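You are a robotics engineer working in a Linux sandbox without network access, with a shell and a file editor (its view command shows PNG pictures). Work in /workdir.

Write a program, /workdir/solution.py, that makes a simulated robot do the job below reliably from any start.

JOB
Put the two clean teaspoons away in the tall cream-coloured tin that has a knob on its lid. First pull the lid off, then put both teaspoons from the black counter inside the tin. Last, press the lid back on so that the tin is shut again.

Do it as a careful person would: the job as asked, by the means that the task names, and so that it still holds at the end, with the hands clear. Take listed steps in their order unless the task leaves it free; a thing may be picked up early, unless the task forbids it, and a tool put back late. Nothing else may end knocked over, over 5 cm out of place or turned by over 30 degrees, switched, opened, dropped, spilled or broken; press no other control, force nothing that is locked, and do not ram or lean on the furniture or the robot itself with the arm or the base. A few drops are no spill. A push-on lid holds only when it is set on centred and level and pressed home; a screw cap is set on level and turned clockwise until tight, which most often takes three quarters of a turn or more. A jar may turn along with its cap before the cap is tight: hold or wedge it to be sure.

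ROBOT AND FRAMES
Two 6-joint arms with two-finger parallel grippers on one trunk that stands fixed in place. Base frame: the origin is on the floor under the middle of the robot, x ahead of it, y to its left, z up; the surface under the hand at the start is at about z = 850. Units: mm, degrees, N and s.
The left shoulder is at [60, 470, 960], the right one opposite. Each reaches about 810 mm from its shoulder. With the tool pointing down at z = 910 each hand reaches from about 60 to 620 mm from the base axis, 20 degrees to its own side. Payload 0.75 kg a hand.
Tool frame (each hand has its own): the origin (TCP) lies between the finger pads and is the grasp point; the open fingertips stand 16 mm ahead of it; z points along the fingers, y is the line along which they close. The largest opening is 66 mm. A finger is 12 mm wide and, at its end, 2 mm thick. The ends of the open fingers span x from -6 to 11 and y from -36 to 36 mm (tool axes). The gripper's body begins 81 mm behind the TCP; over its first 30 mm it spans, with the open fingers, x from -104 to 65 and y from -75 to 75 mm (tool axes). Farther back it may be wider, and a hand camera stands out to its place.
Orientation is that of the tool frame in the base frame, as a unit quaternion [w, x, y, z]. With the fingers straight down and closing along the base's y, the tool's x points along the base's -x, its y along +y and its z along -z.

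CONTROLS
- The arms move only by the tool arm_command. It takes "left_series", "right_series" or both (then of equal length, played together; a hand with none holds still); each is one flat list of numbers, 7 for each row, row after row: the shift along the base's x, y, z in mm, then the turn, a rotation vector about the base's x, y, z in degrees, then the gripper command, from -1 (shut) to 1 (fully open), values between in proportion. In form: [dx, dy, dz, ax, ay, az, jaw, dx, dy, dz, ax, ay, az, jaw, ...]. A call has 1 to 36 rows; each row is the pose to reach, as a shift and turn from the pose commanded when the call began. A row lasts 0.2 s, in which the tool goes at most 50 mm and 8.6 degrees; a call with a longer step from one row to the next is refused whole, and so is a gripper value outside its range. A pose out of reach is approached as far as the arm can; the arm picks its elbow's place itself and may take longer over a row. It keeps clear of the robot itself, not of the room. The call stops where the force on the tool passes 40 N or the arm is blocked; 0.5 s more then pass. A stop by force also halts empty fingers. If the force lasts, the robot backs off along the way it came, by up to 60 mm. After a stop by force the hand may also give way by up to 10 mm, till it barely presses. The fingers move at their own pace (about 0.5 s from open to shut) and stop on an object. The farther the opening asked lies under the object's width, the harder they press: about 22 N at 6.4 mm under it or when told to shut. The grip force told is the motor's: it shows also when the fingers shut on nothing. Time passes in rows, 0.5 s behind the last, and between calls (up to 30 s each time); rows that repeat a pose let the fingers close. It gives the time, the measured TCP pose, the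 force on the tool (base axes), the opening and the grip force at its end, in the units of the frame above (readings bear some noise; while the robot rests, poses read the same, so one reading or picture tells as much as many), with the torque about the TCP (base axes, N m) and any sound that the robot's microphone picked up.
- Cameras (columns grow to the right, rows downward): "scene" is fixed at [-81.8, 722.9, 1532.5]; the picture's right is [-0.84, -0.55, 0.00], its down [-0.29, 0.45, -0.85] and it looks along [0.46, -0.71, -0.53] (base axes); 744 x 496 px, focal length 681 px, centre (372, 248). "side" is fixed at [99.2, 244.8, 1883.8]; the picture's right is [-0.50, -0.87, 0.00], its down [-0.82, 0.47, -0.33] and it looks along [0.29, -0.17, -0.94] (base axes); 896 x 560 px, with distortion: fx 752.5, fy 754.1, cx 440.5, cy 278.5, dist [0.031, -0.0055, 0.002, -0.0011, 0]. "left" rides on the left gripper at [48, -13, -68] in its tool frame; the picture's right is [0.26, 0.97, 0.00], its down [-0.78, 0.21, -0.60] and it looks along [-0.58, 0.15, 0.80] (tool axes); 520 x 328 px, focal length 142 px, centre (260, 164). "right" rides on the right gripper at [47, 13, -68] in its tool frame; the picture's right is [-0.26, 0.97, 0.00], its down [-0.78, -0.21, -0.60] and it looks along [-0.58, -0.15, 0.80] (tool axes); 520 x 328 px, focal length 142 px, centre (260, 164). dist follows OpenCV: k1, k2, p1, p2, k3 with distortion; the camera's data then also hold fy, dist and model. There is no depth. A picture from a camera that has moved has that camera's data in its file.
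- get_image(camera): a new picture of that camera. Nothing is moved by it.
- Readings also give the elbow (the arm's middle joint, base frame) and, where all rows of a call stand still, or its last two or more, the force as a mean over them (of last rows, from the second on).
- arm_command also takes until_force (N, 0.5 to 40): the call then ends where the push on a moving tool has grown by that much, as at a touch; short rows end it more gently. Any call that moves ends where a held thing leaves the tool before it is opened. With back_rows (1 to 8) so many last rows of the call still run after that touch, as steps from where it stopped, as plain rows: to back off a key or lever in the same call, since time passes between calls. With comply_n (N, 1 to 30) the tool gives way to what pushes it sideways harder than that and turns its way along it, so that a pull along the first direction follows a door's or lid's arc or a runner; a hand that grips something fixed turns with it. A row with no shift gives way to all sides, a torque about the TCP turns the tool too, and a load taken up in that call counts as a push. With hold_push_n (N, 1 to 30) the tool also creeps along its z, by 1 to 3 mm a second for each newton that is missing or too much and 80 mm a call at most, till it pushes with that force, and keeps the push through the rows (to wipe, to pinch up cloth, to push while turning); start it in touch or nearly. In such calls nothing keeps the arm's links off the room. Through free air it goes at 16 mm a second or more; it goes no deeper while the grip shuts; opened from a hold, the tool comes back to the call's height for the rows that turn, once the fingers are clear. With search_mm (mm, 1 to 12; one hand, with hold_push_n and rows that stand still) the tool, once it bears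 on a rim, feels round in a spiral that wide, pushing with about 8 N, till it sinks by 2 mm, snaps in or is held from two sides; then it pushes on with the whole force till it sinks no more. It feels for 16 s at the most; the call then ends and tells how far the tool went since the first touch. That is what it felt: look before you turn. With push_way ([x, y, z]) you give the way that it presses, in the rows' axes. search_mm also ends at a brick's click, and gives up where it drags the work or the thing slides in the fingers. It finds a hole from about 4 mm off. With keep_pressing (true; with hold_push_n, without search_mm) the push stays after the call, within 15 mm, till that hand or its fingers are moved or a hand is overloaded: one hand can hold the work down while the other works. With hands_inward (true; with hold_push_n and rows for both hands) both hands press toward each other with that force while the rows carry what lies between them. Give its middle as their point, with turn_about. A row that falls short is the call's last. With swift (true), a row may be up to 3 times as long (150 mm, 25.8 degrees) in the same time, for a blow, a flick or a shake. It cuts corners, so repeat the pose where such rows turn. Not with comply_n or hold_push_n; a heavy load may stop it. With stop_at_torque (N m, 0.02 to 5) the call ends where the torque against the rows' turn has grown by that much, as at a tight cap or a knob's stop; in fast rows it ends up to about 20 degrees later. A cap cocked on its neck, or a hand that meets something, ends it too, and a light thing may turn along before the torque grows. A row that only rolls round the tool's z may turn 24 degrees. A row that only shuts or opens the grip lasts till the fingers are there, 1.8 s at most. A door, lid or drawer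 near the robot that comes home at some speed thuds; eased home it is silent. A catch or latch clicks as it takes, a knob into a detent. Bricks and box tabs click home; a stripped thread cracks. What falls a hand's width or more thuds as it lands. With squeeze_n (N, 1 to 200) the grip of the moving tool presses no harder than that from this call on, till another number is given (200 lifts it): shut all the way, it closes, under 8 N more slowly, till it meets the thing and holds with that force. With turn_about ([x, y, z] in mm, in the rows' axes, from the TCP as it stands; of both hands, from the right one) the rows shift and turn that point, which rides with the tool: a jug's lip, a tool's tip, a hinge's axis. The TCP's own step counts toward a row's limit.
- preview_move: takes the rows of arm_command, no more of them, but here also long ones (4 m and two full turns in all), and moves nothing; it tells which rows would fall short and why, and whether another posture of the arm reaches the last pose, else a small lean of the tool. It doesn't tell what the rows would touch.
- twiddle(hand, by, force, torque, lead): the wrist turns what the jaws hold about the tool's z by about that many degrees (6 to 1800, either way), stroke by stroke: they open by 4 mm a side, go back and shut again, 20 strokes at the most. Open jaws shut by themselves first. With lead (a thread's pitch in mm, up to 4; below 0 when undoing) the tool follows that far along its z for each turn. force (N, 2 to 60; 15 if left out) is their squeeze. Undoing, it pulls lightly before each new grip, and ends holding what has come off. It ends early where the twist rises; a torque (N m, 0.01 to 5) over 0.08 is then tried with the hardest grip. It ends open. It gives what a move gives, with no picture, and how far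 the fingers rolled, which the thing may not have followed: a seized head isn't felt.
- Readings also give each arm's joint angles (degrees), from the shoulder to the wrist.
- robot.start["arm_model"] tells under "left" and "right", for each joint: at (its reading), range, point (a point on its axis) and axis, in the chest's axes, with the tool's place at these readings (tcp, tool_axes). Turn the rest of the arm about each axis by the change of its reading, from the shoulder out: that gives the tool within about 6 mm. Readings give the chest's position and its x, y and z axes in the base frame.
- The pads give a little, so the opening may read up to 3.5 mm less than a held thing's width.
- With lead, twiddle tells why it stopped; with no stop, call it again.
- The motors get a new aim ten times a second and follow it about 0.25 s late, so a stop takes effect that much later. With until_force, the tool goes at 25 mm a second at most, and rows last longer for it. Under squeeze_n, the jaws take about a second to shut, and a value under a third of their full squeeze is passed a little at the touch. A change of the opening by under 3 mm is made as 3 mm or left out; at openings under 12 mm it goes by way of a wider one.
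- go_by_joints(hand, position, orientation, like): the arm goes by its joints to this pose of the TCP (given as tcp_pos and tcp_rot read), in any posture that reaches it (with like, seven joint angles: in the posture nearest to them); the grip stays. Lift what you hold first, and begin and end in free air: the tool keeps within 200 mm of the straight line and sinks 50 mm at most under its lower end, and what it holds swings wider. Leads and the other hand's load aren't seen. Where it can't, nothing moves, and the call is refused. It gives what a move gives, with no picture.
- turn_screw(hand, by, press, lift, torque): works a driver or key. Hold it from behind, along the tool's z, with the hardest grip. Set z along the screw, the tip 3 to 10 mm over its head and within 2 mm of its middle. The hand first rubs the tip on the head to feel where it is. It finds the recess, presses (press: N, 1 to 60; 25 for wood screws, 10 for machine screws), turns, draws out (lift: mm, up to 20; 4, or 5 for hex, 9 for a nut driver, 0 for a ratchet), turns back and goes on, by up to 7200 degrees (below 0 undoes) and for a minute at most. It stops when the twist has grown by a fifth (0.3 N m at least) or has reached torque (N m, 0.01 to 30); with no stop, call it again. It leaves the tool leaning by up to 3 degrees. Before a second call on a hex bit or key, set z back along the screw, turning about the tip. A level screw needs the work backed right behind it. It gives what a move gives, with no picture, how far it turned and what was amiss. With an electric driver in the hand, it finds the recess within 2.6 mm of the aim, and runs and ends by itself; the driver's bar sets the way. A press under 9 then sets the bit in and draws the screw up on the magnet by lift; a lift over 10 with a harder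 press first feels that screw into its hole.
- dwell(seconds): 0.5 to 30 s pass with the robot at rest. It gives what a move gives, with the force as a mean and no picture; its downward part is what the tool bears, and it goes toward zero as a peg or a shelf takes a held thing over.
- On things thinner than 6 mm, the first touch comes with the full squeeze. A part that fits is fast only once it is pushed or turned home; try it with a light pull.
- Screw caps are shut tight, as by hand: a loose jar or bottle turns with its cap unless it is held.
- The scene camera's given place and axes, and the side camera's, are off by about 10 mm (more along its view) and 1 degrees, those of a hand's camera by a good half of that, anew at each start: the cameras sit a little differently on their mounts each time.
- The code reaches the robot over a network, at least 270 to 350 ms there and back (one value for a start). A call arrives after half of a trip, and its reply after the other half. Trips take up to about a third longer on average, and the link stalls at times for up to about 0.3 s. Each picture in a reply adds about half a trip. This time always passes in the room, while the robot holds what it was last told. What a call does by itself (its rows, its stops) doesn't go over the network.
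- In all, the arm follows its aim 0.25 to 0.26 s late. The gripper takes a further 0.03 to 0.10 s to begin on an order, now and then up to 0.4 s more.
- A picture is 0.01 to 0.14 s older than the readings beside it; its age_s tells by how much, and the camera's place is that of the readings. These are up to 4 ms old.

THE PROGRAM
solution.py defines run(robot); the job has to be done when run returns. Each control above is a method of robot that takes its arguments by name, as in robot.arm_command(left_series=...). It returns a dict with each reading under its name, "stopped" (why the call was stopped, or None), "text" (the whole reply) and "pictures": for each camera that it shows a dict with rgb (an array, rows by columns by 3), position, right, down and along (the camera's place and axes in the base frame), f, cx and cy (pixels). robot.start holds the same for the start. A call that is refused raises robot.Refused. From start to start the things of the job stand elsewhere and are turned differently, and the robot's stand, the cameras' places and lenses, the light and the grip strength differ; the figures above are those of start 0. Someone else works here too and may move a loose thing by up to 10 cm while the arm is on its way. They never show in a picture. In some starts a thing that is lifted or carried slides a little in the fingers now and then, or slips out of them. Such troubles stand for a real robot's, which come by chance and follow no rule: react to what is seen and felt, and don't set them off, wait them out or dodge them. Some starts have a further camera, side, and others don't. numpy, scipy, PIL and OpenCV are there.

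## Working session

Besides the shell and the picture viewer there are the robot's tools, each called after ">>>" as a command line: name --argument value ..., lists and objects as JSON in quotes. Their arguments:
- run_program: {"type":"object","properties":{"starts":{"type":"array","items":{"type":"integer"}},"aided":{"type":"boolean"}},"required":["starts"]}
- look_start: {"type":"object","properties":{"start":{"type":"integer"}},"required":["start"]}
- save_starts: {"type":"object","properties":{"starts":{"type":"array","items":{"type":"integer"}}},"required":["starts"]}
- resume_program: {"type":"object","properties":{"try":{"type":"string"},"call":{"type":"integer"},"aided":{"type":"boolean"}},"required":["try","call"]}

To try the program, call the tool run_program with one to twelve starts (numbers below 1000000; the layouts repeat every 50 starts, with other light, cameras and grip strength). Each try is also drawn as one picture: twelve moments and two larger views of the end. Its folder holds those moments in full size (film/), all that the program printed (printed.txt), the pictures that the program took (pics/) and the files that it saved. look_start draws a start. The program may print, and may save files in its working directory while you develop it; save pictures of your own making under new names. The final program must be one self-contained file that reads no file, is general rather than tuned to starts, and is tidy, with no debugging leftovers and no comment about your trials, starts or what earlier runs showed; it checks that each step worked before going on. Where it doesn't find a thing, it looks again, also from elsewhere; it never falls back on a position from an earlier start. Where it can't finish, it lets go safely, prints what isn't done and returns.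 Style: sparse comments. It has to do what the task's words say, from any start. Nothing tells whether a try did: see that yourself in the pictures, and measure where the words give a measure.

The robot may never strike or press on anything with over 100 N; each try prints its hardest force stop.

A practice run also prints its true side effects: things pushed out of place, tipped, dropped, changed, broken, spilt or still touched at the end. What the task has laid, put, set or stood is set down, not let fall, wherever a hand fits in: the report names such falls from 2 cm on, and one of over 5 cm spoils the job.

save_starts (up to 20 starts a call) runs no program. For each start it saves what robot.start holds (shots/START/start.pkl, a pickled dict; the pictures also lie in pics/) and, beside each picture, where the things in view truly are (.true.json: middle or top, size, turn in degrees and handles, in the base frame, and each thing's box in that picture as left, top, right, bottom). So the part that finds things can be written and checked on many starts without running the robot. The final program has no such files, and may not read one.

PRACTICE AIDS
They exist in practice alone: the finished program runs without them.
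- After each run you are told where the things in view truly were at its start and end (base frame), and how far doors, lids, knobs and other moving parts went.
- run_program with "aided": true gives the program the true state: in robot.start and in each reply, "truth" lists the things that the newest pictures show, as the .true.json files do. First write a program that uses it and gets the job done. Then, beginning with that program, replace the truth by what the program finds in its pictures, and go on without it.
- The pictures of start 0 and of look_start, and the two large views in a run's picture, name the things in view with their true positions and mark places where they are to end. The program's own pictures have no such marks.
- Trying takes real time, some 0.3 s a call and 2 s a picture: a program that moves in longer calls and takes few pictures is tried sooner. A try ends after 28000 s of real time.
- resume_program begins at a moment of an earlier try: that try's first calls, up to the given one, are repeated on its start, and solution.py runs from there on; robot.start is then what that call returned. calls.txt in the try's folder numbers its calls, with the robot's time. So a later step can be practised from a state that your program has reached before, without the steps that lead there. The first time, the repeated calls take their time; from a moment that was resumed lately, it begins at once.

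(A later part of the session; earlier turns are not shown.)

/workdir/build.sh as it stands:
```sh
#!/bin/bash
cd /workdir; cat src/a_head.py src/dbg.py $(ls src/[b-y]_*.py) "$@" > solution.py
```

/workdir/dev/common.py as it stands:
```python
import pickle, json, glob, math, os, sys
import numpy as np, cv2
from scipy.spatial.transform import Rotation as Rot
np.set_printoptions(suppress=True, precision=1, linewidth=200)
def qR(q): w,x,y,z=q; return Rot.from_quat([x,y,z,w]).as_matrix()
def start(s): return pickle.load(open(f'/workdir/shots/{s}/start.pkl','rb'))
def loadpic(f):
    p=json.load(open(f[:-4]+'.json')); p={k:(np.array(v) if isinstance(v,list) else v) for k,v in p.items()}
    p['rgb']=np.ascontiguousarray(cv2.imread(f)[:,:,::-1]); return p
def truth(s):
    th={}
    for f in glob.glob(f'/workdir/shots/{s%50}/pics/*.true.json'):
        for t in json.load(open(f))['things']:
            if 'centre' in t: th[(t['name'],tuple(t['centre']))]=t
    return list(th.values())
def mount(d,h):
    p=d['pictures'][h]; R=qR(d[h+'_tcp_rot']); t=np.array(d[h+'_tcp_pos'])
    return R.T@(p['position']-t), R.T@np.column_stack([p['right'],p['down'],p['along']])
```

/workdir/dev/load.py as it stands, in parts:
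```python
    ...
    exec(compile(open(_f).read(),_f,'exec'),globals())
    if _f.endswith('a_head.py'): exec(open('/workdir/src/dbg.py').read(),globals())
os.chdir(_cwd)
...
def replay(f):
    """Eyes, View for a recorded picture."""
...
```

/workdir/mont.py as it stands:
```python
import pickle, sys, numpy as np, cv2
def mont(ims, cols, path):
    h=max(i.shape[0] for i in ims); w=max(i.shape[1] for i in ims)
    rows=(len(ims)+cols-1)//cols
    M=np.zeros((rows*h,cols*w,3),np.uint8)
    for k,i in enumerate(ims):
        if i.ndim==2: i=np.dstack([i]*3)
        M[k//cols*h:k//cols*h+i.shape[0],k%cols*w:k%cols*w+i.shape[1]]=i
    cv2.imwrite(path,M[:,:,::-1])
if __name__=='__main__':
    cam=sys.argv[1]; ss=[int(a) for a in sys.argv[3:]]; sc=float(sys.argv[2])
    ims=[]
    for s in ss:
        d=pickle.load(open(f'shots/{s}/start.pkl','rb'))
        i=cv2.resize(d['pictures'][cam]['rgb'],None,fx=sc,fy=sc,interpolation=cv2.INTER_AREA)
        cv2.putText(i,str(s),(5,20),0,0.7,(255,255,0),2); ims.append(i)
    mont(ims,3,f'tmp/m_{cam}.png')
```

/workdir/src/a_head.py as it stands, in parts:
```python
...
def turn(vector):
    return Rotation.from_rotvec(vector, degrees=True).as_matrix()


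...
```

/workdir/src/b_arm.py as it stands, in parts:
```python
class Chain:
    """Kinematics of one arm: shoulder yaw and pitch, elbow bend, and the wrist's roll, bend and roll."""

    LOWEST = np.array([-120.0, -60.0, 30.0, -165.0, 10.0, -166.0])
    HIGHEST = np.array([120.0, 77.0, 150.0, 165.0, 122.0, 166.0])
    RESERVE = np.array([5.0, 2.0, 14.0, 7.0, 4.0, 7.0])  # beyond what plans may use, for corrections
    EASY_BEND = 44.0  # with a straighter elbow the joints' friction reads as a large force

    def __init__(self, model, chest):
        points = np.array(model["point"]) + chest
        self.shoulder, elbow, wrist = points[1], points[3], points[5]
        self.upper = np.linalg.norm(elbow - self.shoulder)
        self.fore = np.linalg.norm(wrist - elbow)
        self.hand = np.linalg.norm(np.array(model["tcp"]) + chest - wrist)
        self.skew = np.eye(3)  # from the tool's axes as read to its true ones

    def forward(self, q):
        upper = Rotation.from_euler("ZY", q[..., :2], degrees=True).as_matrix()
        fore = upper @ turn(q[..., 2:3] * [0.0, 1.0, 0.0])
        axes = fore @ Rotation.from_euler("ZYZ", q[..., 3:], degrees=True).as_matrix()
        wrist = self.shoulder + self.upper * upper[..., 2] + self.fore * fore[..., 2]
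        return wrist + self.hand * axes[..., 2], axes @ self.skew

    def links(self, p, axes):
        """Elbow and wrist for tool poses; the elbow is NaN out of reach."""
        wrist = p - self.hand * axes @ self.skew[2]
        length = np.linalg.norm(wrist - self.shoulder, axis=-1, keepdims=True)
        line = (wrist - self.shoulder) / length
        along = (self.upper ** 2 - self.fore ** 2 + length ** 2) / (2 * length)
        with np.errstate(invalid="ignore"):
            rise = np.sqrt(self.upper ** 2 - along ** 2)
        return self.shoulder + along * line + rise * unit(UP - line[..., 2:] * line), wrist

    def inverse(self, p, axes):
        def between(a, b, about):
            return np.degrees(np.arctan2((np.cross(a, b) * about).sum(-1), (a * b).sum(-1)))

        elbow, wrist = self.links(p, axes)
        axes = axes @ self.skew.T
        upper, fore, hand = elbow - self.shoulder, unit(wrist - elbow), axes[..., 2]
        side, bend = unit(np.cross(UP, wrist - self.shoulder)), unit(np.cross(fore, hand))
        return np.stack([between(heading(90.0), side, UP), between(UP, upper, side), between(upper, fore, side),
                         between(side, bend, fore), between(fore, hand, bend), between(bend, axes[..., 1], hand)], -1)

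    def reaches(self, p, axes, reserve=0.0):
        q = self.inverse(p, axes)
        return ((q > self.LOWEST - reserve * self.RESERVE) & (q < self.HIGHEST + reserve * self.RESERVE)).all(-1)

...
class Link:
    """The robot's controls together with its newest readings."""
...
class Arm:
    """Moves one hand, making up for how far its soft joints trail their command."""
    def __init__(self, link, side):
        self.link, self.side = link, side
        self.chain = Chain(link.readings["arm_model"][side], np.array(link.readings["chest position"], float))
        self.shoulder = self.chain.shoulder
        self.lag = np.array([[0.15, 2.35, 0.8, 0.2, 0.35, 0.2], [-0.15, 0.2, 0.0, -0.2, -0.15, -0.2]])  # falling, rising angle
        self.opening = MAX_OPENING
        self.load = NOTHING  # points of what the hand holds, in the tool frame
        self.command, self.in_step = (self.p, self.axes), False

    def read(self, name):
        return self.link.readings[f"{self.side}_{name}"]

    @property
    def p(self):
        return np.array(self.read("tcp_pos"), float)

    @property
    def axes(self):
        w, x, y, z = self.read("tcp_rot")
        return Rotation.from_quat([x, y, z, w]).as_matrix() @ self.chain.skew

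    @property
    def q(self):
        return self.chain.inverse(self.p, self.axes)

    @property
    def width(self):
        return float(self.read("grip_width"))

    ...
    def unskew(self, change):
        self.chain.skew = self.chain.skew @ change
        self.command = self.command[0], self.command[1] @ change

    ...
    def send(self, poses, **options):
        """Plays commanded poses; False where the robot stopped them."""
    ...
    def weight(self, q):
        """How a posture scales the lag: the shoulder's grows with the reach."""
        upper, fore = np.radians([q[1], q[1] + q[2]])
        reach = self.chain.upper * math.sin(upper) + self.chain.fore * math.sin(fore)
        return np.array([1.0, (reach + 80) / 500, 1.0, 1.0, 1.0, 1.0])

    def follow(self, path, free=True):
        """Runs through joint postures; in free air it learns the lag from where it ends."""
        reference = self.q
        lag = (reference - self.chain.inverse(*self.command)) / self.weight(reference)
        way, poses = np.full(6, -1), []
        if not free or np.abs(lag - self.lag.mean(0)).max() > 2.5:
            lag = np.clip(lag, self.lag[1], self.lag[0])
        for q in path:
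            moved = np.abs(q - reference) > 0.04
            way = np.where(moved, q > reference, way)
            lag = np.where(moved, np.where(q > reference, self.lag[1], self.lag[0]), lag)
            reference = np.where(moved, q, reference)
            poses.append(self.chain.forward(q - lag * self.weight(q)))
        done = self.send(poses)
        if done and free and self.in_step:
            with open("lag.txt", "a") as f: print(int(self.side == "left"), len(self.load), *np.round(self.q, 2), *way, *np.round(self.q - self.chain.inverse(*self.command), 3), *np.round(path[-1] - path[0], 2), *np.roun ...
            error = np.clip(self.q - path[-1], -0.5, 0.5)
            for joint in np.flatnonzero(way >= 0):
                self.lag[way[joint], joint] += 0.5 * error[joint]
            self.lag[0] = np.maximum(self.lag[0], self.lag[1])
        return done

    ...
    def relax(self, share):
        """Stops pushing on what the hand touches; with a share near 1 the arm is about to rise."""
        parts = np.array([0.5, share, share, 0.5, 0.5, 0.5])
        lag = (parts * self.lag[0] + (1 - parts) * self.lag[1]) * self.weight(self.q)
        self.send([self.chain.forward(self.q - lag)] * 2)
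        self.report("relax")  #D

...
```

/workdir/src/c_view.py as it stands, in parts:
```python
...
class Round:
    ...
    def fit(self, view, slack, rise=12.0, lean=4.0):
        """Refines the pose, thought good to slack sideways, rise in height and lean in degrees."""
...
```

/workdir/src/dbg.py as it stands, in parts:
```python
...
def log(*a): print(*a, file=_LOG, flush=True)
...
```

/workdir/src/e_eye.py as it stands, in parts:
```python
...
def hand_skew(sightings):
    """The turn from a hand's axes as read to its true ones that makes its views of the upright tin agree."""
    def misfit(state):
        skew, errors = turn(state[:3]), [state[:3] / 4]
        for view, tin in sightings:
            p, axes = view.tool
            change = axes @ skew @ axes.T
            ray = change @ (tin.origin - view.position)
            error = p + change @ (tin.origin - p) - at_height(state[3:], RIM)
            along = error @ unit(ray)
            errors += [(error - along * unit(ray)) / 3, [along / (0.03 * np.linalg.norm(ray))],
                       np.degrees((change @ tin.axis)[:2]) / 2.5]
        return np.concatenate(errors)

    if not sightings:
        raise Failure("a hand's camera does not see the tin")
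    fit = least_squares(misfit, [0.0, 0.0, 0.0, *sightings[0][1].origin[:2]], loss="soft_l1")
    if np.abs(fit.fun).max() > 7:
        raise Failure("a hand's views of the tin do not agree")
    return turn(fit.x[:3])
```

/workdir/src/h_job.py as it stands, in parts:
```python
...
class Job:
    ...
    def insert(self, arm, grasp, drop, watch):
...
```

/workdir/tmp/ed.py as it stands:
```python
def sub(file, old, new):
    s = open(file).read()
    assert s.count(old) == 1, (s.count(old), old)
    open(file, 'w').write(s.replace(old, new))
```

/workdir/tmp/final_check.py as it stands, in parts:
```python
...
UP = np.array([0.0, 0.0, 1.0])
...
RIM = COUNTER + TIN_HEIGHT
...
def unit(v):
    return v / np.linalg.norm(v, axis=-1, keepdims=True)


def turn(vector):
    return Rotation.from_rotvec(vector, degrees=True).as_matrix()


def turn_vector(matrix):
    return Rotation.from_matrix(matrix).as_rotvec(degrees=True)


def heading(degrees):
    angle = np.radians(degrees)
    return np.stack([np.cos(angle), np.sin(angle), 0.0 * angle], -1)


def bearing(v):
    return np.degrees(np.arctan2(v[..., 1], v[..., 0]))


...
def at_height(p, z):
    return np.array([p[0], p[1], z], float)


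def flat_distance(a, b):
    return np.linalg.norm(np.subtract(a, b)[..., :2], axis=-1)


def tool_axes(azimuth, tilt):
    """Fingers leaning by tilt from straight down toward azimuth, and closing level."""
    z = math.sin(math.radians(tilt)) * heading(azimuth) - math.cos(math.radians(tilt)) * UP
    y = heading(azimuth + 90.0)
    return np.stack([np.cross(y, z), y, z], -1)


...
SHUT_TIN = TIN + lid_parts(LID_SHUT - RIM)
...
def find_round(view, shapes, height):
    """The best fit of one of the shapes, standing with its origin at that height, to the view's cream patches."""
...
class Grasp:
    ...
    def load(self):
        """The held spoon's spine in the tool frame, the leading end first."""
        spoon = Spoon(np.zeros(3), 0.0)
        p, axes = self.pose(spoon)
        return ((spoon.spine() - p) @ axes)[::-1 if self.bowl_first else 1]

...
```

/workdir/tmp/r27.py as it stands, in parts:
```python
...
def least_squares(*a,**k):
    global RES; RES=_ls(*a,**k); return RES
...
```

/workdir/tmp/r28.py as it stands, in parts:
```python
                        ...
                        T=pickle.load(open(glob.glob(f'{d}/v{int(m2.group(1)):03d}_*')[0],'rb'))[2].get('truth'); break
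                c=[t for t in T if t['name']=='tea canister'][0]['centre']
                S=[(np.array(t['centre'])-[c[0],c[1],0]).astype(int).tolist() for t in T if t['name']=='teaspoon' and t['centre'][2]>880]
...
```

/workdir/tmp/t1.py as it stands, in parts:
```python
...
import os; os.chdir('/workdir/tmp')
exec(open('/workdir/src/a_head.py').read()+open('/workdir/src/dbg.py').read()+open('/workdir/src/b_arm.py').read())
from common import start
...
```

```bash
cd /workdir && cat > tmp/q5.py <<'EOF'
import glob,re,sys,os,numpy as np
np.set_printoptions(precision=1,suppress=True)
rows=[]
for run in sorted(sum((glob.glob(f'/workdir/runs/{a}*') for a in sys.argv[1:]),[])):
    if not os.path.exists(run+'/dbg.txt'): continue
    L=open(run+'/dbg.txt').read().split('\n'); g=None; sp=[]
    P=lambda l:np.array([float(x) for x in re.search(r' p=\[(.*?)\]',l)[1].split()])
    Er=lambda l:np.array([float(x) for x in re.search(r' err=\[(.*?)\]',l)[1].split()])
    for i,l in enumerate(L):
        m=re.match(r'(stow|detour) (\w+) Grasp\(station=(\d+), bowl_first=(\w+), lean=(-?\d+)',l)
        if m: g=m.groups(); sp=[]
        m=re.match(r'\s+= spoon \[(.*?)\] (-?\d+) ([\d.]+)',l)
        if m: sp.append((np.array([float(x) for x in m[1].split()]),float(m[2])))
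        if ' relax ' in l and g and sp and ' grip ' in L[i+1] and len(sp)>1:
            w=float(re.search(r'w=([\d.]+)',L[i+1])[1]); w0=float(re.search(r'w=([\d.]+)',L[i-1])[1])
            y=np.radians(sp[0][1]+90); lat=(sp[1][0]-sp[0][0])@[np.cos(y),np.sin(y),0]
            print(run[-12:].replace('start',''),g[1][0],g[2],g[3][0],g[4].rjust(3),'w',w,'open',w0,'press',Er(L[i-1])[2],'z',P(L[i-1])[2],'rise %.1f %.1f'%(P(L[i])[2]-P(L[i-1])[2],P(L[i+1])[2]-P(L[i])[2]),'lat %.0f'%lat,'seenz',sp[-1][0][2],'MISS' if not 3<w<14 else '')
            sp=[]
EOF
python3 tmp/q5.py 03 > tmp/q5.txt; wc -l tmp/q5.txt; sort -k7 -n tmp/q5.txt | head -30; echo; sort -k7 -n tmp/q5.txt | tail -5; awk '{k=$3" "$4" "$5; n[k]++; if($NF=="MISS")m[k]++} END{for(k in n)print k,n[k],m[k]+0}' tmp/q5.txt | sort -n; awk '{print ($(NF-(($NF=="MISS")?3:2)))}' tmp/q5.txt | sort -n | uniq -c | tr '\n' ';' | sed 's/  */ /g'
```

```text
116 tmp/q5.txt
037_116 l 45 T  12 w 0.0 open 30.8 press 4.7 z 860.3 rise 1.8 1.6 lat -15 seenz 844.1 MISS
037_116 l 45 T  24 w 1.5 open 30.9 press 4.7 z 856.3 rise 0.2 0.8 lat -17 seenz 835.1 MISS
037_135 l 45 T  12 w 1.6 open 32.5 press 4.0 z 868.7 rise 0.1 0.2 lat 4 seenz 852.2 MISS
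037_139 l 45 T  24 w 1.7 open 31.4 press 3.3 z 862.9 rise 2.2 0.3 lat -8 seenz 847.8 MISS
031_114 r 87 T   0 w 3.5 open 30.4 press 6.1 z 866.1 rise 0.4 0.2 lat -3 seenz 847.3 
030_102 r 87 F  12 w 4.4 open 31.1 press 5.8 z 867.8 rise 2.0 0.9 lat -3 seenz 853.0 
030_124 r 68 F   0 w 4.7 open 30.8 press 5.8 z 864.4 rise -0.1 0.2 lat -2 seenz 850.7 
036_135 r 87 F  36 w 4.7 open 30.7 press 6.0 z 862.8 rise 0.5 1.1 lat -1 seenz 847.0 
030_143 r 68 F  12 w 4.8 open 32.8 press 6.0 z 867.4 rise -0.1 0.2 lat 6 seenz 852.1 
031_103 r 68 F  12 w 4.8 open 31.2 press 4.6 z 864.4 rise 0.3 0.3 lat -5 seenz 848.5 
031_129 r 68 T   0 w 5.0 open 32.0 press 3.2 z 865.0 rise 0.8 0.3 lat -2 seenz 845.8 
032_118 r 68 T   0 w 5.2 open 30.4 press 5.7 z 865.5 rise 0.4 0.6 lat -2 seenz 848.6 
033_187 r 68 T   0 w 5.3 open 32.4 press 5.9 z 864.8 rise 0.1 -0.2 lat 1 seenz 846.5 
037_138 l 56 T   0 w 5.6 open 32.8 press 5.9 z 867.5 rise 1.2 0.3 lat 2 seenz 851.5 
037_148 r 56 T   0 w 5.6 open 31.9 press 5.2 z 866.2 rise 0.0 0.4 lat 3 seenz 850.8 
032_137 r 56 T   0 w 5.7 open 32.1 press 4.9 z 864.7 rise 0.1 0.6 lat 0 seenz 850.0 
037_142 r 56 T   0 w 5.7 open 31.4 press 5.9 z 866.2 rise 1.4 0.6 lat -2 seenz 853.6 
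032_128 r 56 F  12 w 5.8 open 33.1 press 4.6 z 866.4 rise 0.2 0.3 lat 1 seenz 853.6 
037_135 l 45 T   0 w 5.9 open 32.5 press 3.9 z 868.0 rise 0.1 0.2 lat 3 seenz 855.9 
037_139 l 45 T  30 w 5.9 open 30.7 press 4.9 z 860.0 rise 0.8 0.0 lat -5 seenz 853.4 
037_145 l 45 T  12 w 5.9 open 31.0 press 5.3 z 868.3 rise 2.7 0.1 lat -5 seenz 854.5 
036_122 l 45 T  12 w 6.0 open 32.1 press 5.8 z 870.7 rise 0.3 0.5 lat 8 seenz 850.7 
037_116 l 45 T  12 w 6.0 open 30.8 press 4.0 z 862.2 rise 0.1 0.3 lat -17 seenz 831.3 
032_119 r 45 T   0 w 6.1 open 32.0 press 6.3 z 871.2 rise 0.4 0.3 lat 11 seenz 844.8 
033_120 l 45 T  12 w 6.1 open 32.6 press 5.9 z 867.8 rise 0.2 0.3 lat 2 seenz 850.7 
036_121 r 45 T   0 w 6.1 open 32.5 press 4.3 z 866.8 rise 0.1 0.1 lat -2 seenz 856.5 
036_130 l 45 T   0 w 6.1 open 32.2 press 3.6 z 868.8 rise 0.2 0.3 lat 10 seenz 851.5 
030_102 l 45 T  24 w 6.2 open 32.2 press 4.6 z 867.4 rise 0.3 0.5 lat -0 seenz 855.2 
031_140 r 45 T  12 w 6.2 open 32.2 press 5.4 z 870.5 rise 0.9 -0.2 lat 4 seenz 851.4 
033_187 l 45 T  12 w 6.2 open 30.7 press 5.0 z 865.8 rise 0.7 0.3 lat -11 seenz 848.5 

031_108 l 45 T  12 w 6.8 open 32.1 press 4.7 z 865.0 rise 0.0 0.3 lat -1 seenz 848.5 
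036_116 r 45 T  12 w 6.8 open 32.5 press 5.6 z 866.7 rise 0.2 0.2 lat -0 seenz 850.7 
037_116 r 45 T  12 w 6.8 open 33.0 press 6.0 z 866.6 rise 2.4 0.2 lat -1 seenz 852.2 
036_131 l 45 T  12 w 6.9 open 30.9 press 4.0 z 862.9 rise -0.2 0.2 lat -6 seenz 844.8 
032_119 l 45 T  36 w 65.5 open 18.4 press 3.5 z 1010.6 rise 0.0 0.1 lat 2 seenz 850.0 MISS
45 T 0 33 0
45 T 12 46 2
45 T 24 7 2
45 T 30 2 0
45 T 36 14 1
56 F 12 1 0
56 T 0 4 0
68 F 0 1 0
68 F 12 2 0
68 T 0 3 0
87 F 12 1 0
87 F 36 1 0
87 T 0 1 0
 1 -31; 2 -17; 1 -15; 1 -12; 1 -11; 1 -10; 1 -9; 1 -8; 1 -7; 3 -6; 4 -5; 5 -4; 11 -3; 16 -2; 17 -1; 5 -0; 7 0; 12 1; 12 2; 4 3; 4 4; 2 6; 1 8; 1 10; 2 11;
```

```bash
cd /workdir && cat > tmp/q6.py <<'EOF'
exec(open('/workdir/dev/load.py').read())
out=[]
def state(run,n):
    name, picture, r, mounts, neutral, count = pickle.load(open(glob.glob(f'{run}/v{n:03d}_*.pkl')[0],'rb'))
    class Rb: start=dict(r)
    a=Arm(Link(Rb),name); a.unskew(count[1][name=='right'])
    return a, a.p+a.axes@mounts[name][0], r.get('truth')
for run in sorted(sum((glob.glob(f'/workdir/runs/{a}*') for a in sys.argv[1:]),[])):
    if not os.path.exists(run+'/dbg.txt'): continue
    L=open(run+'/dbg.txt').read().split('\n'); sp=[]
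    for i,l in enumerate(L):
        if re.match('stow|detour|TROUBLE',l) or ' relax ' in l: sp=[]
        m=re.match(r'\s+= spoon \[(.*?)\] (-?\d+) ([\d.]+)',l)
        if m and float(m[3])>.7:
            sp.append((np.array([float(x) for x in m[1].split()]),float(m[2]),*state(run,int(L[i-1].split()[1]))))
            if len(sp)==2:
                side=heading(sp[0][1]+90); a=sp[1][2]
                # lateral error at counter height
                def at(s): r=s[0]-s[3]; return s[3]+r*(850-s[3][2])/r[2]
                lat=(at(sp[1])-at(sp[0]))@side; dh=sp[0][3][2]-sp[1][3][2]
                out.append(dict(run=run[-12:],side=a.side,lat=lat,dh=dh,q=a.q,skew=turn_vector(a.chain.skew),axes=a.axes,yaw=sp[0][1],q0=sp[0][2].q))
pickle.dump(out,open('/workdir/tmp/q6.pkl','wb')); print(len(out))
EOF
python3 tmp/q6.py 029 03; cat > tmp/q7.py <<'EOF'
exec(open('/workdir/dev/load.py').read())
D=pickle.load(open('/workdir/tmp/q6.pkl','rb'))
X=[];Y=[]
for d in D:
    u=heading(d['yaw']); obs=math.degrees(d['lat']/d['dh']); s=d['skew']
    assumed=d['axes']@s
    unrolled=d['axes']@turn([0,0,-d['q'][5]])@s   # skew fixed ahead of the last joint
    X.append([(d['axes'][:,0]*s[0])@u,(d['axes'][:,1]*s[1])@u,(d['axes'][:,2]*s[2])@u,(d['axes']@turn([0,0,-d['q'][5]])@(s*[1,0,0]))@u,(d['axes']@turn([0,0,-d['q'][5]])@(s*[0,1,0]))@u,d['side']=='left',d['side']=='right']);Y.append(obs)
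    if abs(obs)>5: print(d['run'],d['side'],round(obs,1),s,d['q'],round((unrolled-assumed)@u,1))
X=np.array(X,float);Y=np.array(Y)
k=np.abs(Y)<16;X,Y=X[k],Y[k]
c=np.linalg.lstsq(X,Y,rcond=None)[0]; print(np.round(c,2).tolist(),Y.std(),(Y-X@c).std())
EOF
python3 tmp/q7.py
```

```text
124
032_start119 right 8.0 [-9.3  6.8  5.4] [ 45.4  36.7  76.1  -1.3  55.8 -49.9] -2.0
032_start137 left -6.3 [2.1 3.  3.5] [ -23.4   26.9   91.   -10.8   60.5 -110.5] -5.5
033_start187 left -8.7 [3.5 2.8 3.3] [ -34.9   37.2   74.6  -10.6   65.9 -124.1] -7.7
036_start115 left -5.2 [1.7 1.8 1. ] [ -23.3   25.3   92.7  -11.5   59.8 -108.7] -4.0
036_start116 left -9.8 [ 6.5  0.7 -0.4] [ -28.2   44.6   60.7   -2.2   80.7 -114.7] -9.8
036_start122 left 6.0 [-2.8 -0.4 -1.4] [ -28.6   30.2   85.3  -10.9   55.6 -116.5] 4.2
036_start130 left 8.5 [-4.  -0.9 -3. ] [ -42.3   31.1   83.4    2.4   62.  -137.9] 7.5
036_start132 left 5.1 [-0.9 -2.7 -2. ] [ -38.8   31.7   82.9   -1.4   62.9 -129.4] 3.6
037_start116 left -8.4 [ 6.6  0.7 -0.3] [ -23.3   41.5   69.3  -13.5   71.3 -106.2] -8.8
037_start116 left -8.8 [ 6.6  0.7 -0.3] [-18.4  38.2  77.4 -26.6  64.6 -97. ] -7.3
037_start116 left -10.3 [ 6.6  0.7 -0.3] [ -16.    28.3   90.6  -15.    61.4 -112.6] -9.5
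037_start136 left 9.0 [-3.8 -1.4  0.5] [ -41.6   30.3   84.8    2.    61.4 -139.3] 7.5
037_start139 left -6.2 [ 2.3  2.4 -2.2] [-17.2  24.4  96.6 -25.9  56.5 -90.9] -4.2
037_start145 left -5.6 [ 0.   3.6 -2.7] [ -38.3   34.    77.8   -7.2   62.5 -123.8] -3.0
037_start148 left -26.7 [-1.9 -0.5 -0.2] [ -30.2   22.9   95.4    0.7   59.2 -124.5] 3.4
037_start149 left -7.9 [ 3.9  2.  -2.5] [ -30.8   43.8   62.9  -11.4   72.  -113.4] -7.1
[-1.18, 36.12, -0.01, 0.91, 1.22, -0.27, -0.18] 3.233533008296854 1.110279604217043
```

```bash
cd /workdir && cat > tmp/q7.py <<'EOF'
exec(open('/workdir/dev/load.py').read())
D=[d for d in pickle.load(open('/workdir/tmp/q6.pkl','rb')) if abs(d['lat']/d['dh'])<.28]
ch=Chain(start(0)['arm_model']['left'],np.array([0,0,960.]))
def models(d):
    s=d['skew']; A=d['axes']; q=d['q']; side=heading(q[0]+90)
    ch.shoulder=np.zeros(3); p,_=ch.forward(q); side_p=heading(bearing(p)+90)
    roll=lambda sd: -math.degrees(math.atan2(sd@A[:,0],sd@A[:,1]))*-1
    out={'now':A@s,'q6':A@turn([0,0,-q[5]])@s,'plane':A@turn([0,0,-roll(side)])@s,'plane_p':A@turn([0,0,-roll(side_p)])@s}
    for t in (10,25,40):
        F=tool_axes(bearing(p),t); out[f'fix{t}']=F@s; out[f'mix{t}']=F@(s*[1,1,0])+A[:,2]*s[2]
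    F=tool_axes(bearing(p),25); B=np.column_stack([heading(bearing(p)),F[:,1],F[:,2]]); c=np.linalg.solve(B,F@s); out['horiz']=B[:,:2]@c[:2]+A[:,2]*c[2]
    return out
Y=np.array([math.degrees(d['lat']/d['dh']) for d in D]); M=[models(d) for d in D]
for k in M[0]:
    x=np.array([(m[k]-m['now'])@heading(d['yaw']) for m,d in zip(M,D)])
    print(k,'rms',round(float(np.sqrt(((Y-x)**2).mean())),2),'slope',round(float(x@Y/(x@x+1e-9)),2),'max',round(float(np.abs(Y-x).max()),1))
S=np.array([d['skew'] for d in D]); print(S.mean(0),S.std(0),np.round(np.corrcoef(S.T),2).tolist())
EOF
python3 tmp/q7.py
```

```text
now rms 3.34 slope 0.0 max 10.3
q6 rms 1.3 slope 1.15 max 10.0
plane rms 1.29 slope 1.09 max 10.1
plane_p rms 1.3 slope 1.05 max 10.1
fix10 rms 1.39 slope 1.02 max 10.7
mix10 rms 1.28 slope 1.05 max 10.0
fix25 rms 1.49 slope 1.02 max 11.1
mix25 rms 1.26 slope 1.07 max 9.5
fix40 rms 1.62 slope 1.01 max 11.0
mix40 rms 1.25 slope 1.11 max 8.6
horiz rms 1.31 slope 1.06 max 10.8
[0.2 0.3 0.2] [2.2 1.5 2.2] [[1.0, -0.03, -0.13], [-0.03, 1.0, 0.2], [-0.13, 0.2, 1.0]]
```

```bash
cd /workdir && cat > tmp/q8.py <<'EOF'
exec(open('/workdir/dev/load.py').read())
out={}
for run in sorted(sum((glob.glob(f'/workdir/runs/{a}*') for a in sys.argv[2:]),[])):
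    L=open(run+'/dbg.txt').read().split('\n'); rows=[]; survey=True
    for i,l in enumerate(L):
        if l.startswith('skew'): survey=False
        m=re.match(r'  view (\d+) (left|right)',l)
        if not m: continue
        nxt=re.match(r'\s+= (tea|lid) \[(.*?)\] \[(.*?)\] ([\d.]+) (\d+) \(.err., (?:array\()?\[(.*?)\]',L[i+1]) if i+1<len(L) else None
        if not survey and not (nxt and float(nxt[4])>.7): continue
        f=glob.glob(f'{run}/v{int(m[1]):03d}_*.pkl')[0]
        name, picture, r, mounts, neutral, count = pickle.load(open(f,'rb'))
        class Rb: start=dict(r)
        a=Arm(Link(Rb),name); read=a.axes; K=count[1][name=='right']
        if survey:
            if int(m[1])<2: continue
            E,v=replay(f); t=find_round(v,(SHUT_TIN,),RIM); tr=[x for x in r['truth'] if x['name']=='tea canister']
            if not t or not tr or flat_distance(t.origin,tr[0]['centre'])>130: continue
            o,ax,true,kind=t.origin,t.axis,np.array(tr[0]['centre'])+67.5*UP,'survey'
        else:
            F=lambda s:np.array([float(x) for x in s.replace(',',' ').split()])
            if a.width<60: continue
            o=F(nxt[2]); ax=unit(np.append(np.radians(F(nxt[3])),1)); true=o-F(nxt[6]); kind=nxt[1]
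        T=read@K
        rows.append(dict(side=name,kind=kind,p=a.p,read=read,sh=a.shoulder,q=a.q,o=(o-a.p)@T,ax=ax@T,cam=mounts[name][0],true=true))
    out[run[-12:]]=rows
pickle.dump(out,open(sys.argv[1],'wb'))
EOF
python3 tmp/q8.py /workdir/tmp/q8a.pkl 036 037 & python3 tmp/q8.py /workdir/tmp/q8b.pkl 031 033 030; wait
cat > tmp/q9.py <<'EOF'
exec(open('/workdir/dev/load.py').read())
D={**pickle.load(open('/workdir/tmp/q8a.pkl','rb')),**pickle.load(open('/workdir/tmp/q8b.pkl','rb'))}
def tool(r,s): return r['read']@turn(s)
def mix(t): return lambda r,s: turn(tool_axes(bearing(r['p']-r['sh']),t)@(s*[1,1,0]))@r['read']@turn(s*[0,0,1])
def preroll(r,s): return r['read']@turn(turn([0,0,-r['q'][5]])@s)
for name,model in dict(tool=tool,preroll=preroll,mix10=mix(10),mix25=mix(25),mix35=mix(35),mix45=mix(45)).items():
    costs=[];lat={'tea':[],'lid':[]};axe={'tea':[],'lid':[]}
    for run,rows in D.items():
        for side in ('left','right'):
            S=[r for r in rows if r['side']==side and r['kind']=='survey']
            def misfit(x):
                e=[x[:3]/4]
                for r in S:
                    T=model(r,x[:3]); ray=T@(r['o']-r['cam']); err=r['p']+T@r['o']-at_height(x[3:],RIM); al=err@unit(ray)
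                    e+=[(err-al*unit(ray))/3,[al/(.03*np.linalg.norm(ray))],np.degrees((T@r['ax'])[:2])/2.5]
                return np.concatenate(e)
            f=least_squares(misfit,[0,0,0,*S[0]['true'][:2]],loss='soft_l1'); costs.append(f.cost)
            for r in rows:
                if r['side']==side and r['kind']!='survey':
                    T=model(r,f.x[:3]); u=heading(bearing(r['p']-r['sh'])); B=np.array([u,np.cross(UP,u),UP])
                    lat[r['kind']].append(B@(r['p']+T@r['o']-r['true'])); axe[r['kind']].append(B[:2]@np.degrees(T@r['ax']))
    rms=lambda x:np.round(np.sqrt((np.array(x)**2).mean(0)),2).tolist()
    print(name,'cost',round(np.mean(costs),2),'tin',rms(lat['tea']),rms(axe['tea']),'lid',rms(lat['lid']),rms(axe['lid']))
EOF
python3 tmp/q9.py
```

```text
tool cost 5.46 tin [2.68, 6.43, 4.05] [1.05, 1.45] lid [2.7, 8.97, 3.96] [0.86, 1.45]
preroll cost 2.82 tin [2.72, 8.59, 3.44] [1.12, 0.75] lid [1.93, 9.8, 3.34] [1.3, 1.02]
mix10 cost 2.95 tin [2.81, 7.02, 3.75] [1.02, 0.3] lid [2.81, 10.17, 3.73] [0.84, 0.53]
mix25 cost 3.18 tin [2.74, 7.72, 3.77] [1.01, 0.38] lid [2.83, 10.84, 3.76] [0.86, 0.68]
mix35 cost 3.4 tin [2.69, 8.15, 3.79] [1.0, 0.45] lid [2.83, 11.25, 3.78] [0.87, 0.8]
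mix45 cost 3.68 tin [2.64, 8.52, 3.82] [1.0, 0.54] lid [2.84, 11.62, 3.82] [0.89, 0.92]
```

```bash
cd /workdir && sed -i 's/for name,model in dict(.*).items():/for name,model in dict(mix10=mix(10),mix5=mix(5),mix0=mix(0),mixm10=mix(-10),mixm20=mix(-20)).items():/' tmp/q9.py && python3 tmp/q9.py; sed -i 's/for t in (10,25,40)/for t in (-10,0,10)/' tmp/q7.py; python3 tmp/q7.py | grep mix; grep -n "skew" src/*.py dev/*.py | grep -v "^src/b_arm"
```

```text
mix10 cost 2.95 tin [2.81, 7.02, 3.75] [1.02, 0.3] lid [2.81, 10.17, 3.73] [0.84, 0.53]
mix5 cost 2.89 tin [2.84, 6.76, 3.74] [1.03, 0.28] lid [2.81, 9.92, 3.72] [0.83, 0.49]
mix0 cost 2.84 tin [2.87, 6.49, 3.73] [1.03, 0.27] lid [2.8, 9.67, 3.71] [0.83, 0.46]
mixm10 cost 2.77 tin [2.93, 5.9, 3.72] [1.04, 0.28] lid [2.78, 9.11, 3.69] [0.81, 0.44]
mixm20 cost 2.74 tin [3.0, 5.25, 3.71] [1.06, 0.37] lid [2.75, 8.45, 3.68] [0.79, 0.52]
mix-10 rms 1.28 slope 1.05 max 10.0
mix0 rms 1.28 slope 1.04 max 10.1
mix10 rms 1.28 slope 1.05 max 10.0
src/c_view.py:35:    def unskew(self, change):
src/dbg.py:9:    pickle.dump((name, picture, r, dict(eyes.mounts), dict(eyes.neutral), (eyes.link.count, [a.chain.skew for a in eyes.arms])), open(f"v{_N[0]:03d}_{name}.pkl", "wb"))
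src/e_eye.py:131:def hand_skew(sightings):
src/e_eye.py:134:        skew, errors = turn(state[:3]), [state[:3] / 4]
src/e_eye.py:137:            change = axes @ skew @ axes.T
src/h_job.py:185:        skews = {arm.side: hand_skew([(view, tins[view]) for view in tins if view.name == arm.side]) for arm in self.arms}
src/h_job.py:187:            log("skew", arm.side, turn_vector(skews[arm.side]))  #D
src/h_job.py:188:            arm.unskew(skews[arm.side])
src/h_job.py:190:            if view.name in skews:
src/h_job.py:191:                view.unskew(skews[view.name])
dev/job_v1.py:58:                skew = hand_skew(own)
dev/job_v1.py:59:                log("skew", arm.side, len(own), turn_vector(skew))  #D
dev/job_v1.py:60:                arm.unskew(skew)
dev/job_v1.py:63:                        view.unskew(skew)
dev/load.py:22:        for a,k in zip(arms,count[1]): a.unskew(k)
```

```bash
cd /workdir && cp -r src tmp/src_037 && python3 -c "import scipy; print(scipy.__version__)" && python3 - <<'EOF'
import sys; sys.path.insert(0,'/workdir/tmp')
from ed import sub
f='/workdir/src/a_head.py'
sub(f,'''    return Rotation.from_rotvec(vector, degrees=True).as_matrix()''','''    return Rotation.from_rotvec(np.reshape(vector, (-1, 3)), degrees=True).as_matrix().reshape(*np.shape(vector), 3)''')
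f='/workdir/src/b_arm.py'
sub(f,'''class Chain:
''','''class Skew:
    """How a hand is truly turned from its reading: about the arm's heading, across it, and about the fingers."""

    def __init__(self, shoulder, angles=(0.0, 0.0, 0.0)):
        self.shoulder, self.angles = shoulder, angles
        self.roll = turn(angles[2] * UP)

    def lean(self, p):
        out = heading(bearing(p - self.shoulder))
        return turn(self.angles[0] * out + self.angles[1] * np.cross(UP, out))

    def true(self, p, axes):
        return self.lean(p) @ axes @ self.roll

    def read(self, p, axes):
        return np.swapaxes(self.lean(p), -1, -2) @ axes @ self.roll.T


class Chain:
''')
sub(f,'''        self.skew = np.eye(3)  # from the tool's axes as read to its true ones

    def forward(self, q):
''','''        self.skew = Skew(self.shoulder)

    def reading(self, q):
        """The tool's pose as the motors tell it."""
''')
sub(f,'''        return wrist + self.hand * axes[..., 2], axes @ self.skew
''','''        return wrist + self.hand * axes[..., 2], axes

    def forward(self, q):
        p, axes = self.reading(q)
        return p, self.skew.true(p, axes)
''')
sub(f,'''        wrist = p - self.hand * axes @ self.skew[2]
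''','''        wrist = p - self.hand * self.skew.read(p, axes)[..., 2]
''')
sub(f,'''        axes = axes @ self.skew.T
''','''        axes = self.skew.read(p, axes)
''')
sub(f,'''        self.command, self.in_step = (self.p, self.axes), False

    def read(self, name):''','''        self.command, self.in_step = self.reading, False

    def read(self, name):''')
sub(f,'''    @property
    def axes(self):
        w, x, y, z = self.read("tcp_rot")
        return Rotation.from_quat([x, y, z, w]).as_matrix() @ self.chain.skew
''','''    @property
    def reading(self):
        w, x, y, z = self.read("tcp_rot")
        return self.p, Rotation.from_quat([x, y, z, w]).as_matrix()

    @property
    def axes(self):
        return self.chain.skew.true(*self.reading)
''')
sub(f,'''    @property
    def width(self):''','''    @property
    def commanded(self):
        return self.chain.inverse(self.command[0], self.chain.skew.true(*self.command))

    @property
    def width(self):''')
sub(f,'''    def unskew(self, change):
        self.chain.skew = self.chain.skew @ change
        self.command = self.command[0], self.command[1] @ change

''','')
sub(f,'''        self.command, self.in_step = (self.p, self.axes), False
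        p, axes = self.chain.forward(self.q - self.lag.mean(0) * self.weight(self.q))
        x, y, z, w = Rotation.from_matrix(axes @ self.chain.skew.T).as_quat().tolist()''','''        self.command, self.in_step = self.reading, False
        p, axes = self.chain.reading(self.q - self.lag.mean(0) * self.weight(self.q))
        x, y, z, w = Rotation.from_matrix(axes).as_quat().tolist()''')
s=open(f).read().replace('self.chain.inverse(*self.command)','self.commanded').replace('poses.append(self.chain.forward(','poses.append(self.chain.reading(').replace('self.send([self.chain.forward(','self.send([self.chain.reading('); open(f,'w').write(s)
f='/workdir/src/c_view.py'
sub(f,'''    def unskew(self, change):
        p, axes = self.tool
        swing = axes @ change @ axes.T
        self.position, self.axes, self.tool = p + swing @ (self.position - p), swing @ self.axes, (p, axes @ change)
''','''    def unskew(self, skew):
        p, axes = self.tool
        swing = skew.true(p, axes) @ axes.T
        self.position, self.axes, self.tool = p + swing @ (self.position - p), swing @ self.axes, (p, swing @ axes)
''')
f='/workdir/src/e_eye.py'
sub(f,'''def hand_skew(sightings):
    """The turn from a hand's axes as read to its true ones that makes its views of the upright tin agree."""
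    def misfit(state):
        skew, errors = turn(state[:3]), [state[:3] / 4]
        for view, tin in sightings:
            p, axes = view.tool
            change = axes @ skew @ axes.T
''','''def hand_skew(arm, sightings):
    """The skew of a hand that makes its views of the upright tin agree."""
    def misfit(state):
        skew, errors = Skew(arm.shoulder, state[:3]), [state[:3] / 4]
        for view, tin in sightings:
            p, axes = view.tool
            change = skew.true(p, axes) @ axes.T
''')
sub(f,'''    return turn(fit.x[:3])''','''    return Skew(arm.shoulder, fit.x[:3])''')
f='/workdir/src/h_job.py'
sub(f,'''        skews = {arm.side: hand_skew([(view, tins[view]) for view in tins if view.name == arm.side]) for arm in self.arms}
        for arm in self.arms:
            log("skew", arm.side, turn_vector(skews[arm.side]))  #D
            arm.unskew(skews[arm.side])
''','''        skews = {arm.side: hand_skew(arm, [(view, tins[view]) for view in tins if view.name == arm.side])
                 for arm in self.arms}
        for arm in self.arms:
            log("skew", arm.side, skews[arm.side].angles)  #D
            arm.chain.skew = skews[arm.side]
''')
sub('/workdir/src/dbg.py','[a.chain.skew for a in eyes.arms]','[np.array(a.chain.skew.angles) for a in eyes.arms]')
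sub('/workdir/dev/load.py','''        for a,k in zip(arms,count[1]): a.unskew(k)''','''        for a,k in zip(arms,count[1]):
            a.chain.skew=Skew(a.shoulder,k if k.ndim==1 else np.zeros(3))
            if k.ndim==2: a.chain.skew.roll=k''')
EOF
grep -n "forward(\|inverse(\|links(\|reaches(\|stretch(" src/*.py | cut -c1-150; cat tmp/r14.py; python3 dev/vs.py 037_start135 2 1.3 $(grep -B8 "TROUBLE stow_spoon the fingers" -A0 runs/037_start135/dbg.txt >/dev/null; awk '/view/{v=$2} /= spoon/{printf "%s ",v}' runs/037_start135/dbg.txt | cut -d' ' -f3-6)
```

```text
1.16.1
src/b_arm.py:43:    def forward(self, q):
src/b_arm.py:47:    def links(self, p, axes):
src/b_arm.py:57:    def inverse(self, p, axes):
src/b_arm.py:61:        elbow, wrist = self.links(p, axes)
src/b_arm.py:68:    def reaches(self, p, axes, reserve=0.0):
src/b_arm.py:69:        q = self.inverse(p, axes)
src/b_arm.py:72:    def stretch(self, p, axes):
src/b_arm.py:73:        return np.maximum(self.EASY_BEND - self.inverse(p, axes)[..., 2], 0)
src/b_arm.py:124:        return self.chain.inverse(self.p, self.axes)
src/b_arm.py:128:        return self.chain.inverse(self.command[0], self.chain.skew.true(*self.command))
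src/b_arm.py:205:        return self.chain.inverse(p0 + parts[:, None] * (p - p0), turn(parts[:, None] * swing) @ axes0)
src/e_eye.py:67:                joints = [arm.shoulder - 110 * UP, arm.shoulder, *arm.chain.links(arm.p, arm.axes)]
src/g_plan.py:105:        elbow, wrist = other.chain.links(other.p, other.axes)
src/g_plan.py:110:        elbow, wrist = arm.chain.links(p, axes)
src/g_plan.py:120:        places, turns = arm.chain.forward(np.linspace(arm.q, arm.chain.inverse(p, axes), 8)[1:])
src/g_plan.py:127:        p, axes = arm.chain.forward(q)
src/g_plan.py:130:        places = places[arm.chain.reaches(places, axes, reserve=1.0)]
src/g_plan.py:132:            return arm.chain.inverse(places[np.argmin(arm.chain.stretch(places, axes))], axes)
src/g_plan.py:137:        start, goal, routes = arm.q, arm.chain.inverse(p, axes), []
src/g_plan.py:144:            places, turns = arm.chain.forward(path)
src/g_plan.py:152:        log("  tight route", spare, self.gaps(arm, *arm.chain.forward(path)).min(0).clip(max=99).round().tolist())  #D
src/g_plan.py:164:            if arm.chain.reaches(p, axes) and self.gaps(arm, p, axes).min() > 35:
src/g_plan.py:173:            if arm.chain.reaches(*high, reserve=0.7):
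src/g_plan.py:174:                holds.append((arm, tilt, 3 * arm.chain.stretch(*high) + 1.5 * abs(tilt - 48)))
src/g_plan.py:184:            usable = arm.chain.reaches(places, axes).all(0)
src/g_plan.py:188:            total[usable] = squeeze(gap) + 2 * arm.chain.stretch(places[:, usable], axes[usable]).max(0, initial=0)
src/g_plan.py:214:        usable = arm.chain.reaches(places, axes).all(0)
src/g_plan.py:243:        usable = (np.abs(mouth) < 28) & (weight < 40) & arm.chain.reaches(ends, axes, reserve=0.8).all(0)
src/g_plan.py:246:        stretch = np.maximum(Chain.LOWEST - arm.chain.inverse(ends, axes), 0).max((0, 2))
src/h_job.py:37:            if self.arm.chain.reaches(np.array([p, p + 60 * UP]), axes, reserve=0.6).all():
src/h_job.py:92:        if not arm.chain.reaches(p, axes, reserve=1.0):
src/h_job.py:331:        if not all(arm.chain.reaches(*pose, reserve=0.8) for pose in poses):
src/h_job.py:336:        poses += [pose for pose in presses if arm.chain.reaches(*pose, reserve=0.8)]
exec(open('/workdir/tmp/r15.py').read().split("if __name__=='__main__':\n    P")[0])
import time
ims=[]
for run in sys.argv[1:]:
  for d in sorted(glob.glob(f'runs/{run}*')):
    P,sp=real(d); R=P.room; t=time.time()
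    R.lid=at_height(R.tin,LID_SHUT)
    c=P.lid_removal(sp); R.lid=c.spot; print(d[5:],'tin',R.tin[:2],'lid',c.arm.side,c.spot[:2],c.tilt,c.swing,round(c.cost),f'{time.time()-t:.1f}s')
    im,px=pic(R,sp,3); cv2.circle(im,px(c.spot),21,(255,0,255),2); ims.append(im)
    for i,s in enumerate(sp):
        t=time.time()
        try:
            pk=P.pick(s,sp[i+1:]); g=pk.grasp; o=f'{pk.cost:.0f} {pk.arm.side} {g.station},{int(g.bowl_first)},{g.lean}'
            if pk.stage:
                k=P.pick(pk.stage,[],False); g=k.grasp; o+=f' -> {pk.stage.middle[:2]} {pk.stage.yaw} {k.cost:.0f} {k.arm.side} {g.station},{int(g.bowl_first)},{g.lean}'
                cv2.line(im,px(pk.stage.place(0)),px(pk.stage.place(140)),(255,0,255),2)
        except Failure as f: o=str(f)
        print('   ',s.middle[:2],o,f'{time.time()-t:.1f}s')
mont(ims,3,'tmp/s.png')
```

View /workdir/tmp/s.png

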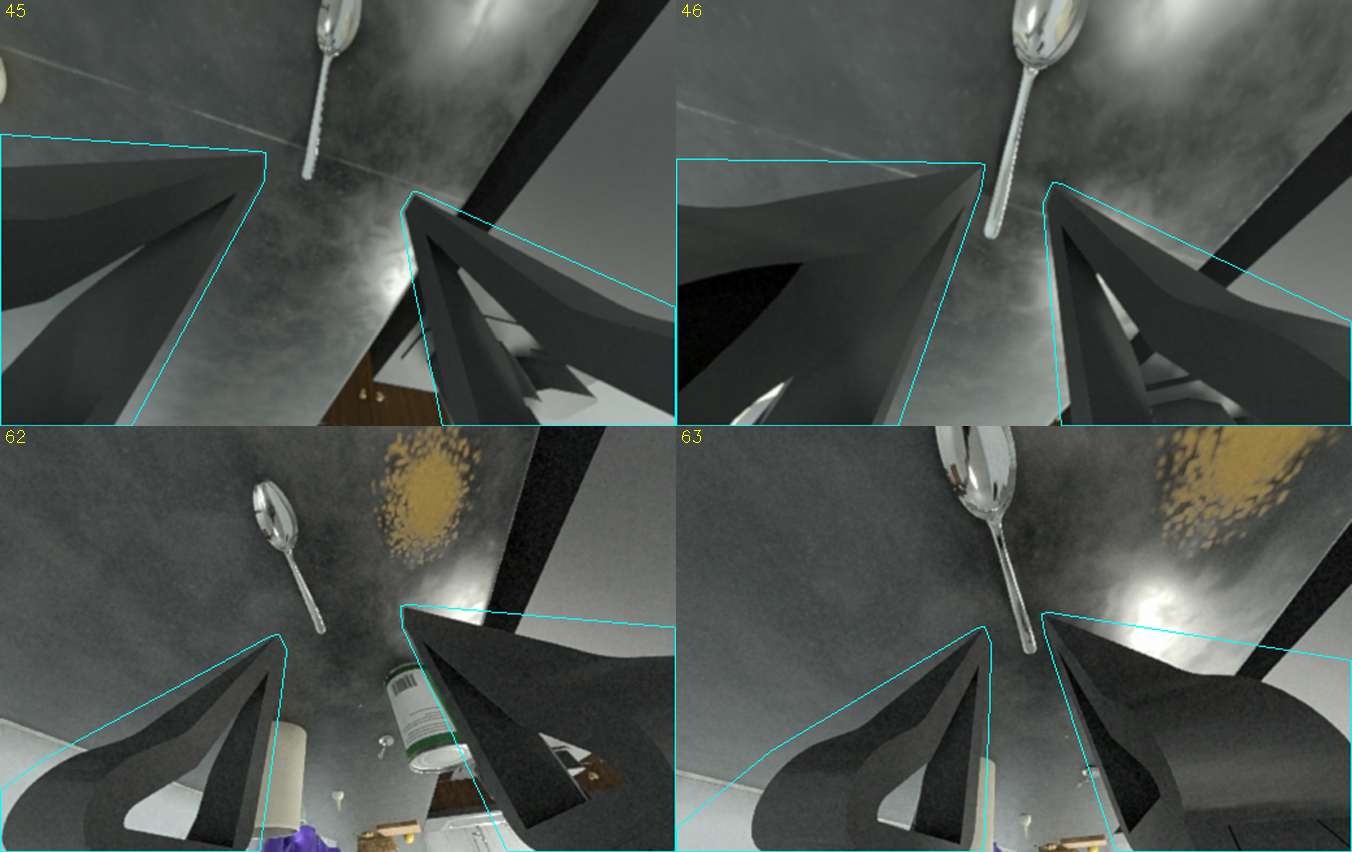

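```bash
cd /workdir && cat > tmp/q10.py <<'EOF'
exec(open('/workdir/dev/load.py').read())
ch=Chain(start(0)['arm_model']['left'],np.array([0,0,960.])); ch.skew=Skew(ch.shoulder,np.array([6.,-3,4]))
q=np.random.uniform(ch.LOWEST+5,ch.HIGHEST-5,(200,6)); q[:,1]=np.random.uniform(10,40,200); q[:,2]=np.random.uniform(50,100,200)
print(np.abs(ch.inverse(*ch.forward(q))-q).max())
print(ch.reaches(np.zeros((4,0,3)),np.zeros((0,3,3))).shape, turn([0,0,5]).shape, ch.forward(q[0])[1].shape)
EOF
python3 tmp/q10.py; python3 tmp/r14.py 037_start116 037_start149; ./build.sh
```

```text
1.2079226507921703e-13
(4, 0) (3, 3) (3, 3)Traceback (most recent call last):
  File "/workdir/tmp/r14.py", line 6, in <module>
    P,sp=real(d); R=P.room; t=time.time()
         ~~~~^^^
  File "<string>", line 3, in real
  File "<string>", line 17, in room_of
  File "/workdir/src/c_view.py", line 37, in unskew
    swing = skew.true(p, axes) @ axes.T
            ^^^^^^^^^
AttributeError: 'numpy.ndarray' object has no attribute 'true'. Did you mean: 'trace'?
```

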